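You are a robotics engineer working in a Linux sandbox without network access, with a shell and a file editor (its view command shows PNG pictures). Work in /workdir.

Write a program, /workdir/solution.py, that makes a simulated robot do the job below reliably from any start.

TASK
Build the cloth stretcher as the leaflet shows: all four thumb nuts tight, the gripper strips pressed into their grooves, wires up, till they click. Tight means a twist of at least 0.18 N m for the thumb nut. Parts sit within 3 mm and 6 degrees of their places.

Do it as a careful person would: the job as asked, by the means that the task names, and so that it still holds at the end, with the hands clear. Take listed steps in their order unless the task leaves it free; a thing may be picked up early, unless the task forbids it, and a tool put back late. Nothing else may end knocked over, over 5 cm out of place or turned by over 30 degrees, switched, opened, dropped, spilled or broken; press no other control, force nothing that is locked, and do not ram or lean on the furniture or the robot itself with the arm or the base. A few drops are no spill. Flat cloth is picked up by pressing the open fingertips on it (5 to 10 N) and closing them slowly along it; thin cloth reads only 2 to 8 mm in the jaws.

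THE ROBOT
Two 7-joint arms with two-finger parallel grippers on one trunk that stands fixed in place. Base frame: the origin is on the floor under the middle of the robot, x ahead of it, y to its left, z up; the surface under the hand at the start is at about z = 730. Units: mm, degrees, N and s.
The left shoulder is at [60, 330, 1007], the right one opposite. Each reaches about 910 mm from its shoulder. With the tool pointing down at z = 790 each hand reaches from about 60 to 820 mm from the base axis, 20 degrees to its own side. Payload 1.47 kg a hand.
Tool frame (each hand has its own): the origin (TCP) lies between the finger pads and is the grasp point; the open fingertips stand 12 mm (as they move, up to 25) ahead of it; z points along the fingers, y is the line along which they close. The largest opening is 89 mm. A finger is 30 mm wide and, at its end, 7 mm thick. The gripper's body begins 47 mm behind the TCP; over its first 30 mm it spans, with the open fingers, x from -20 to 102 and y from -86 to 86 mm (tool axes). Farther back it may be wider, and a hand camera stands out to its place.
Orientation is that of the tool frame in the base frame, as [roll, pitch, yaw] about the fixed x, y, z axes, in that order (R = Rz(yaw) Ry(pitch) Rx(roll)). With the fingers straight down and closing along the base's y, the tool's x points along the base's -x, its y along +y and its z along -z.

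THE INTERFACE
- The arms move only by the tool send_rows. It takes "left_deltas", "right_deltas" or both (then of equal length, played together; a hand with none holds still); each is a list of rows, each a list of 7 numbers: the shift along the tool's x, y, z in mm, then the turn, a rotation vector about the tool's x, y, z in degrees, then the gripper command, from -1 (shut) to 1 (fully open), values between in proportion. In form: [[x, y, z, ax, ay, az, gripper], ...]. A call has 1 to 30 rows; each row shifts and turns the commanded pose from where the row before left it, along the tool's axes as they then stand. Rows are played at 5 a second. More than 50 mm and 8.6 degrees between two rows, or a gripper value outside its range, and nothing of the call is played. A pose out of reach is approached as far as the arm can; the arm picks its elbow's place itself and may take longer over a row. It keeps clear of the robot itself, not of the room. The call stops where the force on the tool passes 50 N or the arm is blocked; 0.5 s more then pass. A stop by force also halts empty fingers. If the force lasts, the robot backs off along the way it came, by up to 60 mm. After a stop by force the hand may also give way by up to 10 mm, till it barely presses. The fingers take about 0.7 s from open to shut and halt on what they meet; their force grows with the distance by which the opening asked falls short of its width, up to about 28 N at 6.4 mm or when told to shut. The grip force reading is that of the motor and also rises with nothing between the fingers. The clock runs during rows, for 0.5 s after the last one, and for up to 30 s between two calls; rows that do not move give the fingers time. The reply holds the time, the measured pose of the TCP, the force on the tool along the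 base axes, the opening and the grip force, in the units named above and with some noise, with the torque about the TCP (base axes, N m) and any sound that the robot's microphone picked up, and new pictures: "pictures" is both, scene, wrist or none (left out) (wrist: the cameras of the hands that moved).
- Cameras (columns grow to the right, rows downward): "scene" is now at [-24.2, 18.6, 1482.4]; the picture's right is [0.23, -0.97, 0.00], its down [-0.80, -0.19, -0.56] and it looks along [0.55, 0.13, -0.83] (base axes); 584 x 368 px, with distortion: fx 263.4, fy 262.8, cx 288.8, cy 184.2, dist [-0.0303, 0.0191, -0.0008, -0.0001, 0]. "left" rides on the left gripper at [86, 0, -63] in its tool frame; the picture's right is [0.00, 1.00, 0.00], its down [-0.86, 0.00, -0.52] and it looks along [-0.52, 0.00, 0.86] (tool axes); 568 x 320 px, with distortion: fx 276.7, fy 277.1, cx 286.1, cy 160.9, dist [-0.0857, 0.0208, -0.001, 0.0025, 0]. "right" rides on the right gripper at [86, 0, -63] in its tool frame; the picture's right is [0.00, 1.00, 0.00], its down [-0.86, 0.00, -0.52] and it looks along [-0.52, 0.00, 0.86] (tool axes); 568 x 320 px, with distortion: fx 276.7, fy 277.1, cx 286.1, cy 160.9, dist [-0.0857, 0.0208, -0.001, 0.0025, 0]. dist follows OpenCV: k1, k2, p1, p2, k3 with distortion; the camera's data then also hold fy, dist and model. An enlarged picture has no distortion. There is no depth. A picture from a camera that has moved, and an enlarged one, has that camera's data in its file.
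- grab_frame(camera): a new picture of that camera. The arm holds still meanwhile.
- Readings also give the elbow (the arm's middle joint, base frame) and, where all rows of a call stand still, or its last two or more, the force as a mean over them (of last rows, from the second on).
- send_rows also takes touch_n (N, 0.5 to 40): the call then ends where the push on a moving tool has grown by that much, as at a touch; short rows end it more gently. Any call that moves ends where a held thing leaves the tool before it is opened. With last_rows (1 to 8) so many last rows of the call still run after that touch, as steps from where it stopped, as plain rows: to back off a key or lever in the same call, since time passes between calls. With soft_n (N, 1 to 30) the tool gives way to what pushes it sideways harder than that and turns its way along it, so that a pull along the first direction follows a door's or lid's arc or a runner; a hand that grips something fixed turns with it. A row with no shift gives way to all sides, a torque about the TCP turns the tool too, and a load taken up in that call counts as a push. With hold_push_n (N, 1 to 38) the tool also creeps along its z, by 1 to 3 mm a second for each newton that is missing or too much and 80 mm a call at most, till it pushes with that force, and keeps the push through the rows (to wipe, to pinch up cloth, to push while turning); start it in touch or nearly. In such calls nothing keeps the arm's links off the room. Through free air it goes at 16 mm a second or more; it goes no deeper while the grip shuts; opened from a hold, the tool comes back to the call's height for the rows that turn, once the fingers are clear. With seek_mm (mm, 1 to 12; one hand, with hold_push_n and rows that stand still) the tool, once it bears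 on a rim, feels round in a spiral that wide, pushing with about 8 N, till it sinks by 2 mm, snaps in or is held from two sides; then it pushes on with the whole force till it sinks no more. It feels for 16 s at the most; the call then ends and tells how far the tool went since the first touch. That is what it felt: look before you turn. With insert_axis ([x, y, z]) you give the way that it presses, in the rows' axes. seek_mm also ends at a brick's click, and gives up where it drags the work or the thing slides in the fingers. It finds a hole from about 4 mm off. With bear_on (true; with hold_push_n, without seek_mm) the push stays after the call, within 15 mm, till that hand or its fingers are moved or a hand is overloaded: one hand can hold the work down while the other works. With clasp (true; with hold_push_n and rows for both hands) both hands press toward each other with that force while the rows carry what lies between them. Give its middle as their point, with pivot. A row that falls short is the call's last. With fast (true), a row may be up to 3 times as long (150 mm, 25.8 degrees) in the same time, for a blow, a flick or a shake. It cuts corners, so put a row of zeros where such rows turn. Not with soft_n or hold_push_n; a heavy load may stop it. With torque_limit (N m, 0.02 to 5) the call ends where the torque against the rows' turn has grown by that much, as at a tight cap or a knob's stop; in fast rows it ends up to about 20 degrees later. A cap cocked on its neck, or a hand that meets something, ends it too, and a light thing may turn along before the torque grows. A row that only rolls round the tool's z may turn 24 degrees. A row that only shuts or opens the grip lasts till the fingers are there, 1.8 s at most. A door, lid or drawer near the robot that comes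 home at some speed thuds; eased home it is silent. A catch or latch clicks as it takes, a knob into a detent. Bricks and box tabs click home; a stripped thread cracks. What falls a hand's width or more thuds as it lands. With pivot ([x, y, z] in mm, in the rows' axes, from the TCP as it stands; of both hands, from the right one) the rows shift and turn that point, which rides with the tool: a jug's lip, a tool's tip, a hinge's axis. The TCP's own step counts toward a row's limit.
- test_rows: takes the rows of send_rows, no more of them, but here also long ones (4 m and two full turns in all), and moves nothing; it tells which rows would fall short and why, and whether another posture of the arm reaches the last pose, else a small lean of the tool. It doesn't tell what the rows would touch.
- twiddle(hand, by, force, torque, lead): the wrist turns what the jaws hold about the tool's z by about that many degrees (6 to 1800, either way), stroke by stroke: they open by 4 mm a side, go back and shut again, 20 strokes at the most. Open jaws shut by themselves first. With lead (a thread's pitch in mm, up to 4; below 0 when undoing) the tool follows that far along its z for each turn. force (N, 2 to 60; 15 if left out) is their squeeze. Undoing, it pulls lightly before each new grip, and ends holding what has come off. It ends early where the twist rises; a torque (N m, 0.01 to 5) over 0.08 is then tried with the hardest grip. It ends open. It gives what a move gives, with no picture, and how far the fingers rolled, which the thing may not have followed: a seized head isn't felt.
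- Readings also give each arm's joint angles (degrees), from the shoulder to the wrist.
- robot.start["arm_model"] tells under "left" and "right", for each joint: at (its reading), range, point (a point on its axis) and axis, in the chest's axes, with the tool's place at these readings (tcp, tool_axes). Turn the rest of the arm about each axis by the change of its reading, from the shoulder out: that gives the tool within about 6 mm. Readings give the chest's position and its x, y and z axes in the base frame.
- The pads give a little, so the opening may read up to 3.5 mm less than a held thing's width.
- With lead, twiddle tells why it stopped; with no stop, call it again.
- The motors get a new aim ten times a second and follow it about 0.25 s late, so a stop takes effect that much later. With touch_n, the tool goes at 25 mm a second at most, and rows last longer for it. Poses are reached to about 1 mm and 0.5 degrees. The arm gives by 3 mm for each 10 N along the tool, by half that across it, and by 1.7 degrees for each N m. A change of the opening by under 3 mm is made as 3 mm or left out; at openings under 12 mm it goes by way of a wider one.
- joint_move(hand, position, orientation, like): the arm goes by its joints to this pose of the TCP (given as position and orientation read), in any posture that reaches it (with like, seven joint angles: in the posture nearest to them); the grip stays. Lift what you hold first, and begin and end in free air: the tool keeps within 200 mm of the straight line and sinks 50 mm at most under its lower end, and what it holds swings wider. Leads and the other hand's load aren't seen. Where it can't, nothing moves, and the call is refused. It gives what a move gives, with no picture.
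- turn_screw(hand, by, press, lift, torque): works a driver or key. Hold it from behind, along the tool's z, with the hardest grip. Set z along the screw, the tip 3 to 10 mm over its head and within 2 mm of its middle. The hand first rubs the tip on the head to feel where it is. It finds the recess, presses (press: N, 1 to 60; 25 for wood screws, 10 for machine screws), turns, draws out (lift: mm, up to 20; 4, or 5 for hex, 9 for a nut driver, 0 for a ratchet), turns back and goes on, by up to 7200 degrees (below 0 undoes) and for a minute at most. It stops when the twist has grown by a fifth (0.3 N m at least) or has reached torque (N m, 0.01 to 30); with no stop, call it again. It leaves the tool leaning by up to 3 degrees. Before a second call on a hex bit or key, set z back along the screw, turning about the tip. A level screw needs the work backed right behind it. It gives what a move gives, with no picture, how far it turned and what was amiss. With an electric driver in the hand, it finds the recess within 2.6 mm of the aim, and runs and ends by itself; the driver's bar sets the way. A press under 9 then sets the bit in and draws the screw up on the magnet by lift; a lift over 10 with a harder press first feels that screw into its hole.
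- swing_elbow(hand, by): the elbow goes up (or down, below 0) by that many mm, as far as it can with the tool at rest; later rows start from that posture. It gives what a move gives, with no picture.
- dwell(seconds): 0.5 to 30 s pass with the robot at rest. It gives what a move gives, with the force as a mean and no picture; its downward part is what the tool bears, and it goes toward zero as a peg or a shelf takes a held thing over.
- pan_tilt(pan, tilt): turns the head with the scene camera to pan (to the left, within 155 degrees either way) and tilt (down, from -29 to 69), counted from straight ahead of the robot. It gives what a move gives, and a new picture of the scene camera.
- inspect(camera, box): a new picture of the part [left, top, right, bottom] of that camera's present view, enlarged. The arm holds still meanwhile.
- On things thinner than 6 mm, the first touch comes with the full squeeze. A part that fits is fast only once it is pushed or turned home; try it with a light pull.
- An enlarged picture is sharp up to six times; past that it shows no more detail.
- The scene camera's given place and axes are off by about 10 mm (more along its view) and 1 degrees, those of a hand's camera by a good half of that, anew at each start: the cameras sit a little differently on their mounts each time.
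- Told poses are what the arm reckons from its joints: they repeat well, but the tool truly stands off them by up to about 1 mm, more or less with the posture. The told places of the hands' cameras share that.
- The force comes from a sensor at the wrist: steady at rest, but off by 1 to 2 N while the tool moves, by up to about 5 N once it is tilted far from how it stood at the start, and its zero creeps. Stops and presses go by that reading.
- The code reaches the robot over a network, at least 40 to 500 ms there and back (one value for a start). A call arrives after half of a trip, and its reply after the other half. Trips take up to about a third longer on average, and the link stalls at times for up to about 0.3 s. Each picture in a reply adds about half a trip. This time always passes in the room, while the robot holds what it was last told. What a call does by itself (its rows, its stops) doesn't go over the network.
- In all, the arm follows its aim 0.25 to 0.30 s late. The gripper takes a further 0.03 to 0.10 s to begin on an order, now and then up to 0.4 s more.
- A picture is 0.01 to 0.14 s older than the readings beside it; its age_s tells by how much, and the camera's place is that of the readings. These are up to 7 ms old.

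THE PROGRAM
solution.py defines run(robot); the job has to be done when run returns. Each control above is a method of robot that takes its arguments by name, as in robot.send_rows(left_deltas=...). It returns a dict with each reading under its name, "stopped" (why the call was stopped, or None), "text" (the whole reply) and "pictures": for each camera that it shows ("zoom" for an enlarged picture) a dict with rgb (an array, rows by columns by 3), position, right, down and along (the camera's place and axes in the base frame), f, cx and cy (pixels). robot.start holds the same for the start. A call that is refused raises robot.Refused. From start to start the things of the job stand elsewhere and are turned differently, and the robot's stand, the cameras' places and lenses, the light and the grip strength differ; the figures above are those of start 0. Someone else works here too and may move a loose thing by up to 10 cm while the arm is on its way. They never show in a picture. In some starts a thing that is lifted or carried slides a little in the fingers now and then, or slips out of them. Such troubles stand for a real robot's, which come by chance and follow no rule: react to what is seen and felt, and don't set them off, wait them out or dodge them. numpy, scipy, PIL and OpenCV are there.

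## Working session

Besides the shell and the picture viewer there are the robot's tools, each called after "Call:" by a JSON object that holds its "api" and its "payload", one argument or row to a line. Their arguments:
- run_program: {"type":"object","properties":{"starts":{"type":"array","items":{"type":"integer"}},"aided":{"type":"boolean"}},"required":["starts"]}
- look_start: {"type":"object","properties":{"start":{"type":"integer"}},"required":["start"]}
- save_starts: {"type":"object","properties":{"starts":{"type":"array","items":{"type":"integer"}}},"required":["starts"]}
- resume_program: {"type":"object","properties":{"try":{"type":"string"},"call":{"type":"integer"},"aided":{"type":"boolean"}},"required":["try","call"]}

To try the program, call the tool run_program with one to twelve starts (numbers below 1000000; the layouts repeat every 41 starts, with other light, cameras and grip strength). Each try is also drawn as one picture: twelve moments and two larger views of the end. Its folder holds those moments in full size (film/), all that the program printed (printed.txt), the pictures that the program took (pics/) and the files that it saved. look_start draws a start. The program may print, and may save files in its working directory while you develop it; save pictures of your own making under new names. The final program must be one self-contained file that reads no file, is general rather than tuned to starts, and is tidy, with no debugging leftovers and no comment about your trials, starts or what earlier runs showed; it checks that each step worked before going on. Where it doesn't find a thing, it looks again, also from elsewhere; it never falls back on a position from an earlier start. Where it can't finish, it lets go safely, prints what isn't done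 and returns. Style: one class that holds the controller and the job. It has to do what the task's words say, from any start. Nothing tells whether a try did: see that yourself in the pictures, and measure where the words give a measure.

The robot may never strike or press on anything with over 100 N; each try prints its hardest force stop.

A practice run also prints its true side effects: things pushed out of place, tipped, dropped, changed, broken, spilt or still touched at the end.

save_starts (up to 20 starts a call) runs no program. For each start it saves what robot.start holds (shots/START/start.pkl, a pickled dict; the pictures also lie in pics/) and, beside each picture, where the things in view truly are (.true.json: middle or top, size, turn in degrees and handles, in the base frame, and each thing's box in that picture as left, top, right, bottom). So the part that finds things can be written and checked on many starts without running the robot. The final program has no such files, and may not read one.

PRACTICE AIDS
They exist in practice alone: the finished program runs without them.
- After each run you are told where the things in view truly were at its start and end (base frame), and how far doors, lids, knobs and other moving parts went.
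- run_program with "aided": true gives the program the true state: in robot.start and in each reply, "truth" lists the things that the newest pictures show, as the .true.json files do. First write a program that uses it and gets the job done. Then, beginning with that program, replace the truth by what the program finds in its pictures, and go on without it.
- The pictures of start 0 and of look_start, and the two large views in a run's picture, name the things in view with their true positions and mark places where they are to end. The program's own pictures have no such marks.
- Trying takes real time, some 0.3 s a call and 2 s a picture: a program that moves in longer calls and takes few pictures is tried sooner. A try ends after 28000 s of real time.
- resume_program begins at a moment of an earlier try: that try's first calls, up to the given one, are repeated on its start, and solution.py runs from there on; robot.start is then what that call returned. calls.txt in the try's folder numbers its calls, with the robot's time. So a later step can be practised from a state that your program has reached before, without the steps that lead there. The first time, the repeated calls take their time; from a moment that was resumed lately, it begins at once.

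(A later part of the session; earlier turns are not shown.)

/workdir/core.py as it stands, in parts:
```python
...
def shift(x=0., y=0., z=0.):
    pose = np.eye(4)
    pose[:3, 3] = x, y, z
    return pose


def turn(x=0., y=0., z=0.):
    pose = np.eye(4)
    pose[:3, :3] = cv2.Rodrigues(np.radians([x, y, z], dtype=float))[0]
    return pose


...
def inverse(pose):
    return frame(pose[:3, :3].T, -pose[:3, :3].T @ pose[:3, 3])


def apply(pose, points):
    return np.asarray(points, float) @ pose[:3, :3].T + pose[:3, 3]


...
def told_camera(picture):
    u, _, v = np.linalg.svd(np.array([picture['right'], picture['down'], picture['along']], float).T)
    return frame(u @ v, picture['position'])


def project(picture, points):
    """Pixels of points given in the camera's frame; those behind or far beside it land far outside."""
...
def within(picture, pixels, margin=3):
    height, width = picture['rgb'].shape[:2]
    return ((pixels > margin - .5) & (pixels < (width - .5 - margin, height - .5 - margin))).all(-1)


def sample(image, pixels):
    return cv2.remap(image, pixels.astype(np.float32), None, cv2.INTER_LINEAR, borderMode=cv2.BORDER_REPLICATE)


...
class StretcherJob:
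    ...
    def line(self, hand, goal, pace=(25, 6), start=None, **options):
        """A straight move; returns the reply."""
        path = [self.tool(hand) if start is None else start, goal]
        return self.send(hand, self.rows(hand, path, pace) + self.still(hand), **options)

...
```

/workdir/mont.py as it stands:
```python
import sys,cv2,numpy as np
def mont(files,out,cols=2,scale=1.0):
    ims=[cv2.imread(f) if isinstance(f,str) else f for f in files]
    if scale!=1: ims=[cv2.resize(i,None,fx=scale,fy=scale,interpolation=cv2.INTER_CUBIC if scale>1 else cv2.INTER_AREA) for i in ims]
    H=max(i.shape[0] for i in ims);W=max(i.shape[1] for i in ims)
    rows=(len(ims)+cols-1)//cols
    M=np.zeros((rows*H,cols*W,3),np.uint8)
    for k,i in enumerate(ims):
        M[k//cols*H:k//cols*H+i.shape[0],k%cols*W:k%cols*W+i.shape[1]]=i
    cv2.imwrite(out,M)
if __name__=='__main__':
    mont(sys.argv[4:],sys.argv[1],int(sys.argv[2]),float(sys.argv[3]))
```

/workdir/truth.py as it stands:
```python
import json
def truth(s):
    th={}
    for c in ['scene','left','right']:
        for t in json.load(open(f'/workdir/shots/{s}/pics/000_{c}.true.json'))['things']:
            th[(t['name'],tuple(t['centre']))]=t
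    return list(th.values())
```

Call:
{"api": "run_program", "payload": {
  "starts": [0,8,13,11],
  "aided": true
}}

```text
start 0: the program ran to its end; ended at 53 s after 65 calls; force stops 0; side effects: none; picture: runs/007_start0/film.png
truly, at the start (base frame, mm): side cheek middle [552.0, -38.0, 788.0], turned 0.0 degrees; side cheek middle [552.0, -92.0, 788.0], turned 0.0 degrees; brace middle [552.0, 311.0, 756.0], turned 0.0 degrees; cross rail middle [672.0, 468.0, 747.0], turned -90.0 degrees; cross rail middle [597.0, 468.0, 747.0], turned -90.0 degrees; side rail middle [522.0, 468.0, 747.0], turned -90.0 degrees; side rail middle [408.0, 487.0, 747.0], turned 84.0 degrees; thumb nut middle [667.0, -357.0, 737.0], turned 74.0 degrees; thumb nut middle [451.0, -151.0, 745.0], turned 92.0 degrees; thumb nut middle [762.0, -256.0, 737.0], turned -173.0 degrees; thumb nut middle [704.0, -299.0, 745.0], turned -172.0 degrees; gripper strip middle [640.0, -148.0, 746.0], turned 0.0 degrees; gripper strip middle [640.0, -198.0, 746.0], turned 0.0 degrees; gripper strip middle [401.0, -320.0, 745.0], turned -113.0 degrees; gripper strip middle [408.0, -152.0, 746.0], turned -93.0 degrees; stretcher base middle [562.0, 140.0, 747.0], turned -90.0 degrees
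truly, at the end (base frame, mm): side cheek middle [552.0, -38.0, 788.0], turned 0.0 degrees; side cheek middle [552.0, -92.0, 788.0], turned 0.0 degrees; brace middle [552.0, 311.0, 756.0], turned 0.0 degrees; cross rail middle [672.0, 468.0, 747.0], turned -90.0 degrees; cross rail middle [597.0, 468.0, 747.0], turned -90.0 degrees; side rail middle [522.0, 468.0, 747.0], turned -90.0 degrees; side rail middle [408.0, 487.0, 747.0], turned 84.0 degrees; thumb nut middle [667.0, -357.0, 737.0], turned 74.0 degrees; thumb nut middle [451.0, -151.0, 745.0], turned 92.0 degrees; thumb nut middle [762.0, -256.0, 737.0], turned -173.0 degrees; thumb nut middle [704.0, -299.0, 745.0], turned -172.0 degrees; gripper strip middle [640.0, -148.0, 746.0], turned 0.0 degrees; gripper strip middle [640.0, -198.0, 746.0], turned 0.0 degrees; gripper strip middle [401.0, -320.0, 745.0], turned -113.0 degrees; gripper strip middle [408.0, -152.0, 746.0], turned -93.0 degrees; yellow t-shirt middle [566.0, -710.0, 732.0], its own corners (two of the hem, then the upper outer ends) [[383.0, -845.0, 732.0], [384.0, -576.0, 735.0], [653.0, -501.0, 733.0], [653.0, -919.0, 733.0]], the middle of its top edge [726.0, -710.0, 732.0], 100% lying open
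left [ 558.39  -24.35 1017.29   25.97   17.21  123.7 ] 617 [20.0, 39.7, 26.9, 56.7, -36.9, 110.9, 138.7] 4 16.0
left [ 508.7   -23.99 1017.29   23.22  -20.78   48.34] 413 [-6.4, -7.4, 37.9, 122.7, -28.6, 48.9, 72.6] 1 18.2
left [ 508.53  -17.47 1017.29  -23.28  -20.71  -48.18] 413 [11.7, -6.1, -3.2, 122.9, 34.3, 50.2, -76.6] 0 20.7
left [ 558.2   -17.08 1017.29  -25.91   17.31 -123.57] 618 [5.6, 37.1, 2.0, 58.4, 21.9, 105.8, -131.2] 0 22.9
left [ 403.52   22.91 1069.29  -16.97  -26.14  -32.82] 338 [-18.7, -34.1, -10.9, 140.2, 17.0, 49.7, -47.5] 3 25.8
left [ 629.6    13.92 1069.29   -8.62  -29.94  -15.88] 501 [-12.2, 8.6, -4.5, 101.2, 15.7, 41.8, -27.5] 0 28.3
right [ 636.38   46.55 1011.8   -29.81   -2.89 -112.07] 602 [37.0, 38.9, 34.7, 64.2, -49.7, 91.5, 135.0] 9 35.7
right [ 659.02   45.69 1016.59  -22.98  -21.06  -47.48] 545 [16.8, 30.3, 48.7, 85.5, -55.2, 66.4, 80.4] 17 37.9
right [ 658.9    40.56 1016.59   23.02  -21.01   47.64] 545 [-19.9, 53.6, 82.0, 86.8, -37.9, 57.8, -30.4] 83 40.3
right [ 636.57   39.31 1011.12   30.72   -2.53  112.69] 603 [-10.7, 66.3, 89.1, 64.9, -39.3, 87.0, -94.7] 92 42.7
right [ 392.     19.11 1068.59   -8.87  -29.88  -16.5 ] 313 [-3.1, -43.1, 22.2, 146.2, 10.8, 44.2, 9.3] 13 47.6
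right [ 624.75   12.28 1068.59   -8.56  -29.97  -15.91] 496 [-18.5, 8.9, 35.4, 102.6, -22.4, 42.3, 31.9] 1 50.3
32.756998777389526

start 8: the program ran to its end; ended at 65 s after 65 calls; force stops 0; side effects: none; picture: runs/007_start8/film.png
truly, at the start (base frame, mm): side cheek middle [402.0, -188.0, 788.0], turned 0.0 degrees; side cheek middle [402.0, -242.0, 788.0], turned 0.0 degrees; brace middle [402.0, 161.0, 756.0], turned 0.0 degrees; cross rail middle [598.0, 287.0, 746.0], turned 6.0 degrees; cross rail middle [447.0, 318.0, 747.0], turned -90.0 degrees; side rail middle [372.0, 318.0, 747.0], turned -90.0 degrees; side rail middle [297.0, 318.0, 747.0], turned -90.0 degrees; thumb nut middle [503.0, -467.0, 741.0], turned -167.0 degrees; thumb nut middle [335.0, -376.0, 745.0], turned -118.0 degrees; thumb nut middle [706.0, -322.0, 737.0], turned 2.0 degrees; thumb nut middle [616.0, -306.0, 737.0], turned -135.0 degrees; gripper strip middle [490.0, -298.0, 746.0], turned 0.0 degrees; gripper strip middle [455.0, -345.0, 746.0], turned 168.0 degrees; gripper strip middle [210.0, -221.0, 738.0], turned 88.0 degrees; gripper strip middle [390.0, -482.0, 743.0], turned 157.0 degrees; stretcher base middle [412.0, -10.0, 747.0], turned -90.0 degrees
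truly, at the end (base frame, mm): side cheek middle [402.0, -188.0, 788.0], turned 0.0 degrees; side cheek middle [402.0, -242.0, 788.0], turned 0.0 degrees; brace middle [402.0, 161.0, 756.0], turned 0.0 degrees; cross rail middle [598.0, 287.0, 746.0], turned 6.0 degrees; cross rail middle [447.0, 318.0, 747.0], turned -90.0 degrees; side rail middle [372.0, 318.0, 747.0], turned -90.0 degrees; side rail middle [297.0, 318.0, 747.0], turned -90.0 degrees; thumb nut middle [503.0, -467.0, 741.0], turned -167.0 degrees; thumb nut middle [335.0, -376.0, 745.0], turned -118.0 degrees; thumb nut middle [706.0, -322.0, 737.0], turned 2.0 degrees; thumb nut middle [616.0, -306.0, 737.0], turned -135.0 degrees; gripper strip middle [490.0, -298.0, 746.0], turned 0.0 degrees; gripper strip middle [455.0, -345.0, 746.0], turned 168.0 degrees; gripper strip middle [210.0, -221.0, 738.0], turned 88.0 degrees; gripper strip middle [390.0, -482.0, 743.0], turned 157.0 degrees; thread reel middle [527.0, -590.0, 751.0], turned -90.0 degrees
left [ 511.17  -48.04 1017.91   25.83   17.45  123.95] 576 [28.4, 31.1, 44.2, 75.2, -38.4, 108.1, 145.6] 10 18.4
left [ 461.25  -47.64 1017.91   23.4   -20.6    48.55] 374 [10.7, -21.0, 42.8, 132.3, -15.6, 46.2, 64.2] 10 21.3
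left [ 461.51  -40.41 1017.91  -23.38  -20.62  -48.68] 374 [39.1, -14.8, -8.5, 131.3, 32.1, 50.5, -76.8] 0 24.3
left [ 511.46  -40.06 1017.91  -25.86   17.41 -124.03] 576 [34.8, 25.2, -7.8, 76.7, 24.8, 101.7, -136.8] 0 27.3
left [ 220.8    -0.02 1069.91   -0.    -31.17   -0.1 ] 237 [-7.9, -85.0, 2.9, 161.3, 6.8, 72.5, -7.2] 1 31.1
left [ 460.8    -0.01 1069.91    0.01  -31.17   -0.07] 356 [-9.8, -26.0, 8.9, 136.9, 7.2, 37.5, -5.5] 1 35.0
right [ 504.85   45.46 1017.6   -20.76   23.24 -138.27] 594 [28.8, 34.3, 39.7, 68.1, -33.2, 113.5, 156.3] 9 44.6
right [ 448.14   45.92 1017.6   -23.41  -20.58  -48.73] 363 [13.3, -23.4, 38.9, 135.2, -14.7, 45.7, 63.5] 10 47.7
right [ 447.7    38.64 1017.6    23.37  -20.61   48.54] 363 [43.9, -18.4, -14.3, 134.5, 28.7, 49.1, -73.9] 1 50.7
right [ 504.47   39.   1017.6    20.76   23.24  138.18] 593 [38.5, 29.7, -12.2, 69.4, 21.9, 108.9, -148.5] 1 53.8
right [ 224.02   -7.02 1069.6     9.41  -29.71   17.52] 245 [-8.8, -82.3, -6.6, 160.5, 4.8, 72.3, -22.2] 6 57.6
right [ 462.12   -2.28 1069.6    -0.03  -31.16   -0.1 ] 357 [-10.3, -25.3, 7.3, 136.6, 5.8, 37.6, -4.1] 0 61.6
35.5950767993927

start 13: the program crashed; ended at 12 s after 10 calls; force stops 0; side effects: none; picture: runs/007_start13/film.png
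truly, at the start (base frame, mm): side cheek middle [652.0, -38.0, 788.0], turned 0.0 degrees; side cheek middle [652.0, -92.0, 788.0], turned 0.0 degrees; brace middle [652.0, 311.0, 756.0], turned 0.0 degrees; cross rail middle [772.0, 468.0, 747.0], turned -90.0 degrees; cross rail middle [697.0, 468.0, 747.0], turned -90.0 degrees; side rail middle [622.0, 468.0, 747.0], turned -90.0 degrees; side rail middle [547.0, 468.0, 747.0], turned -90.0 degrees; thumb nut middle [609.0, -237.0, 745.0], turned -142.0 degrees; thumb nut middle [822.0, -22.0, 745.0], turned 12.0 degrees; thumb nut middle [690.0, -308.0, 745.0], turned 157.0 degrees; thumb nut middle [594.0, -377.0, 737.0], turned -135.0 degrees; gripper strip middle [740.0, -148.0, 746.0], turned 0.0 degrees; gripper strip middle [740.0, -198.0, 746.0], turned 0.0 degrees; gripper strip middle [484.0, 93.0, 746.0], turned 114.0 degrees; gripper strip middle [564.0, -198.0, 746.0], turned 0.0 degrees; stretcher base middle [662.0, 140.0, 747.0], turned -90.0 degrees
truly, at the end (base frame, mm): side cheek middle [652.0, -38.0, 788.0], turned 0.0 degrees; side cheek middle [652.0, -92.0, 788.0], turned 0.0 degrees; brace middle [652.0, 311.0, 756.0], turned 0.0 degrees; cross rail middle [772.0, 468.0, 747.0], turned -90.0 degrees; cross rail middle [697.0, 468.0, 747.0], turned -90.0 degrees; side rail middle [622.0, 468.0, 747.0], turned -90.0 degrees; side rail middle [547.0, 468.0, 747.0], turned -90.0 degrees; thumb nut middle [609.0, -237.0, 745.0], turned -142.0 degrees; thumb nut middle [822.0, -22.0, 745.0], turned 12.0 degrees; thumb nut middle [690.0, -308.0, 745.0], turned 157.0 degrees; thumb nut middle [594.0, -377.0, 737.0], turned -135.0 degrees; gripper strip middle [740.0, -148.0, 746.0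], turned 0.0 degrees; gripper strip middle [740.0, -198.0, 746.0], turned 0.0 degrees; gripper strip middle [484.0, 93.0, 746.0], turned 114.0 degrees; gripper strip middle [564.0, -198.0, 746.0], turned 0.0 degrees
Traceback (most recent call last):
  File "solution.py", line 18, in run
    b=[t for t in truth if 'base' in t['name']][0]['centre']
      ~~~~~~~~~~~~~~~~~~~~~~~~~~~~~~~~~~~~~~~~~^^^
IndexError: list index out of range

start 11: the program crashed; ended at 14 s after 10 calls; force stops 0; side effects: none; picture: runs/007_start11/film.png
truly, at the start (base frame, mm): side cheek middle [602.0, 12.0, 788.0], turned 0.0 degrees; side cheek middle [602.0, -42.0, 788.0], turned 0.0 degrees; brace middle [602.0, 361.0, 756.0], turned 0.0 degrees; cross rail middle [722.0, 518.0, 747.0], turned -90.0 degrees; cross rail middle [647.0, 518.0, 747.0], turned -90.0 degrees; side rail middle [568.0, 581.0, 747.0], turned -91.0 degrees; side rail middle [469.0, 582.0, 747.0], turned -106.0 degrees; thumb nut middle [413.0, -262.0, 737.0], turned -40.0 degrees; thumb nut middle [590.0, -196.0, 745.0], turned 158.0 degrees; thumb nut middle [445.0, -7.0, 745.0], turned 126.0 degrees; thumb nut middle [644.0, -245.0, 745.0], turned -156.0 degrees; gripper strip middle [690.0, -98.0, 746.0], turned 0.0 degrees; gripper strip middle [690.0, -148.0, 746.0], turned 0.0 degrees; gripper strip middle [408.0, 192.0, 738.0], turned -95.0 degrees; gripper strip middle [478.0, -178.0, 746.0], turned -38.0 degrees; stretcher base middle [612.0, 190.0, 747.0], turned -90.0 degrees
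truly, at the end (base frame, mm): side cheek middle [602.0, 12.0, 788.0], turned 0.0 degrees; side cheek middle [602.0, -42.0, 788.0], turned 0.0 degrees; brace middle [602.0, 361.0, 756.0], turned 0.0 degrees; cross rail middle [722.0, 518.0, 747.0], turned -90.0 degrees; cross rail middle [647.0, 518.0, 747.0], turned -90.0 degrees; side rail middle [568.0, 581.0, 747.0], turned -91.0 degrees; side rail middle [469.0, 582.0, 747.0], turned -106.0 degrees; thumb nut middle [413.0, -262.0, 737.0], turned -40.0 degrees; thumb nut middle [590.0, -196.0, 745.0], turned 158.0 degrees; thumb nut middle [445.0, -7.0, 745.0], turned 126.0 degrees; thumb nut middle [644.0, -245.0, 745.0], turned -156.0 degrees; gripper strip middle [690.0, -98.0, 746.0], turned 0.0 degrees; gripper strip middle [690.0, -148.0, 746.0], turned 0.0 degrees; gripper strip middle [408.0, 192.0, 738.0], turned -95.0 degrees; gripper strip middle [478.0, -178.0, 746.0], turned -38.0 degrees; yellow t-shirt middle [615.0, -660.0, 732.0], its own corners (two of the hem, then the upper outer ends) [[433.0, -795.0, 732.0], [433.0, -526.0, 735.0], [703.0, -451.0, 733.0], [703.0, -869.0, 733.0]], the middle of its top edge [776.0, -660.0, 732.0], 100% lying open
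Traceback (most recent call last):
  File "solution.py", line 18, in run
    b=[t for t in truth if 'base' in t['name']][0]['centre']
      ~~~~~~~~~~~~~~~~~~~~~~~~~~~~~~~~~~~~~~~~~^^^
IndexError: list index out of range
```

```bash
cd /workdir; ls -ld --time-style=full-iso runs/*/log.pkl | tail -4; cat runs/*_start8/printed.txt
```

```text
-rw-r--r-- 1 agent agent 53091442 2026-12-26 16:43:18.042213427 +0000 runs/005_start1/log.pkl
-rw-r--r-- 1 agent agent 12070846 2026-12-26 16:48:56.114900553 +0000 runs/006_start1/log.pkl
-rw-r--r-- 1 agent agent 23966822 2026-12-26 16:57:28.118254066 +0000 runs/007_start0/log.pkl
-rw-r--r-- 1 agent agent 23966408 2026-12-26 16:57:30.930254200 +0000 runs/007_start8/log.pkl
left [ 511.17  -48.04 1017.91   25.83   17.45  123.95] 576 [28.4, 31.1, 44.2, 75.2, -38.4, 108.1, 145.6] 10 18.4
left [ 461.25  -47.64 1017.91   23.4   -20.6    48.55] 374 [10.7, -21.0, 42.8, 132.3, -15.6, 46.2, 64.2] 10 21.3
left [ 461.51  -40.41 1017.91  -23.38  -20.62  -48.68] 374 [39.1, -14.8, -8.5, 131.3, 32.1, 50.5, -76.8] 0 24.3
left [ 511.46  -40.06 1017.91  -25.86   17.41 -124.03] 576 [34.8, 25.2, -7.8, 76.7, 24.8, 101.7, -136.8] 0 27.3
left [ 220.8    -0.02 1069.91   -0.    -31.17   -0.1 ] 237 [-7.9, -85.0, 2.9, 161.3, 6.8, 72.5, -7.2] 1 31.1
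left [ 460.8    -0.01 1069.91    0.01  -31.17   -0.07] 356 [-9.8, -26.0, 8.9, 136.9, 7.2, 37.5, -5.5] 1 35.0
right [ 504.85   45.46 1017.6   -20.76   23.24 -138.27] 594 [28.8, 34.3, 39.7, 68.1, -33.2, 113.5, 156.3] 9 44.6
right [ 448.14   45.92 1017.6   -23.41  -20.58  -48.73] 363 [13.3, -23.4, 38.9, 135.2, -14.7, 45.7, 63.5] 10 47.7
right [ 447.7    38.64 1017.6    23.37  -20.61   48.54] 363 [43.9, -18.4, -14.3, 134.5, 28.7, 49.1, -73.9] 1 50.7
right [ 504.47   39.   1017.6    20.76   23.24  138.18] 593 [38.5, 29.7, -12.2, 69.4, 21.9, 108.9, -148.5] 1 53.8
right [ 224.02   -7.02 1069.6     9.41  -29.71   17.52] 245 [-8.8, -82.3, -6.6, 160.5, 4.8, 72.3, -22.2] 6 57.6
right [ 462.12   -2.28 1069.6    -0.03  -31.16   -0.1 ] 357 [-10.3, -25.3, 7.3, 136.6, 5.8, 37.6, -4.1] 0 61.6
35.5950767993927
```

```bash
cd /workdir; cat > show2.py <<'E'
import pickle,sys,cv2,numpy as np
from mont import mont
L=pickle.load(open(sys.argv[1],'rb'))['log'];ims=[]
for i in eval(sys.argv[2]):
    im=np.ascontiguousarray(L[i][1]['picture']['rgb'][...,::-1]);cv2.putText(im,f"{i} {L[i][0]}",(3,14),0,.5,(0,255,255),1);ims.append(im)
mont(ims,'v/a.png',int(sys.argv[3]),float(sys.argv[4]))
E
python3 show2.py runs/007_start0/log.pkl "[0,1,2,4,6,12,17,32,37]" 3 .8; df -h /workdir | tail -1
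```

```text
/dev/vda        252G  1.6G   80G   2% /
```

View /workdir/v/a.png

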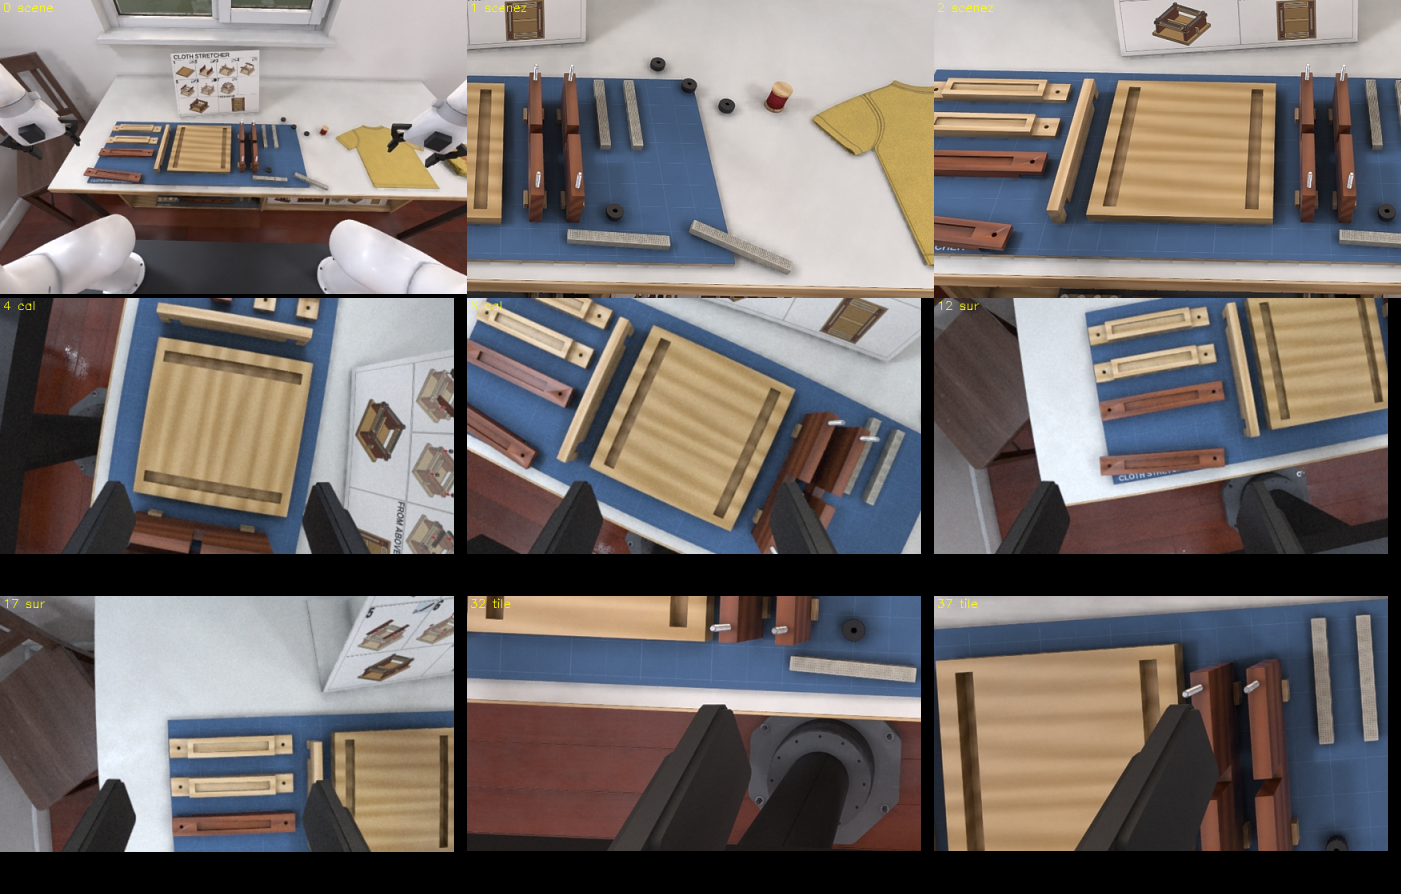

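```bash
cd /workdir; cat > o1.py <<'E'
import pickle,sys;sys.path.insert(0,'/workdir')
from core import *
from mont import mont
from truth import truth
np.set_printoptions(precision=2,suppress=True,linewidth=170)
def ortho(p,x0,x1,y0,y1,z,s):
    X,Y=np.meshgrid(np.arange(x1,x0,-s),np.arange(y1,y0,-s),indexing='ij')
    uv=project(p,apply(inverse(told_camera(p)),np.stack([X,Y,0*X+z],-1)));return sample(p['rgb'],uv)*within(p,uv)[...,None]
ims=[]
for s in range(20):
    st=pickle.load(open(f'shots/{s}/start.pkl','rb'));c=[t for t in truth(s) if 'cheek' in t['name']];c=max(c,key=lambda t:t['centre'][1])['centre'];b=np.array([c[0]+10,c[1]+178])
    if s in(1,2,4,5,6,7,9,12,13,16,17,19): ims.append(np.ascontiguousarray(ortho(st['pictures']['scene'],b[0]-260,b[0]+400,b[1]-700,b[1]+650,738,3)[...,::-1]))
mont(ims,'v/a.png',3,1)
E
python3 o1.py
```

```text
(no output)
```

View /workdir/v/a.png

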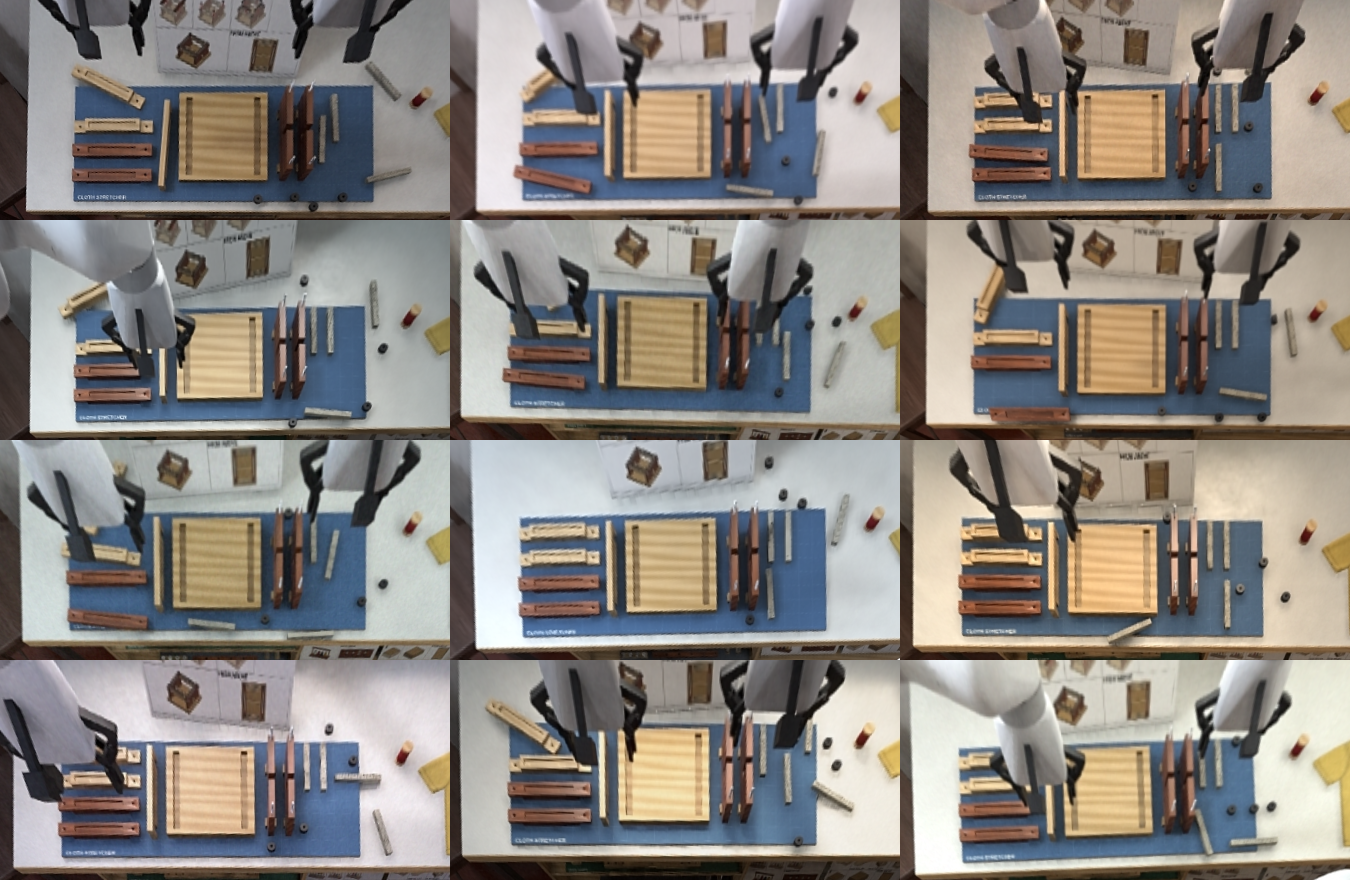

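```bash
cd /workdir; cat > o2.py <<'E'
import pickle,sys;sys.path.insert(0,'/workdir')
from core import *
from mont import mont
import vis0
np.set_printoptions(precision=2,suppress=True,linewidth=170)
seen={}
for f in('runs/005_start1/log.pkl','runs/006_start1/log.pkl'):
    for l in pickle.load(open(f,'rb')):
        for t in l['truth']:
            if not any(k in t['name'] for k in('cheek','rail','nut','strip','brace','base')): seen[t['name']]={k:v for k,v in t.items() if k in('centre','size','yaw','tilt','foot_top_z')}
print(seen)
for s in(0,8): print([{k:v for k,v in t.items() if k in('name','centre','size','yaw','tilt','foot_top_z')} for t in pickle.load(open(f'runs/007_start{s}/log.pkl','rb'))['truth'] if 'leaf' in t['name']])
L=pickle.load(open('runs/005_start1/log.pkl','rb'));mo=pickle.load(open('mo2.pkl','rb'))
def rect(l,M,a0,a1,b0,b1,s,g=20):
    A,B=np.meshgrid(np.arange(a0,a1,s),np.arange(b1,b0,-s));p=l['pic']
    uv=project(p,apply(inverse(told_camera(p)@mo[l['hand']])@M,np.stack([A,B,0*A],-1)));im=np.ascontiguousarray((sample(p['rgb'],uv)*within(p,uv)[...,None])[...,::-1])
    for k in range(-1000,1001,g):
        o=im.copy();u=int((k-a0)/s);v=int((b1-k)/s);cv2.line(o,(u,0),(u,2000),(0,0,255));cv2.line(o,(0,v),(2000,v),(0,0,255));im=cv2.addWeighted(im,.75,o,.25,0)
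        cv2.putText(im,str(k),(u-10,im.shape[0]-3),0,.33,(0,255,0));cv2.putText(im,str(k),(0,v),0,.33,(0,255,0))
    return im
B=shift(463.4,-60,738)@turn(z=-90)
L6=pickle.load(open('runs/006_start1/log.pkl','rb'))
ims=[rect(L[20],B,-500,500,-260,300,1.45,50),rect(L[56],B,-500,500,-260,300,1.45,50),rect(L[67],shift(z=12)@B,120,300,-130,130,.65),rect(L[65],shift(453.4,-238.5+15,738)@turn(x=90),-130,0,-10,60,.2,10)]
mont(ims,'v/a.png',2,1)
E
python3 o2.py
```

```text
{'thread reel': {'centre': [577.0, -640.0, 751.0], 'size': [32.0, 32.0, 42.0], 'yaw': -90.0, 'tilt': 0, 'foot_top_z': [730.0, 772.0]}, 'parts board': {'centre': [452.0, -60.0, 740.0], 'size': [900.0, 350.0, 20.0], 'yaw': -90.0, 'tilt': 0, 'foot_top_z': [730.0, 750.0]}}
[]
[]
```

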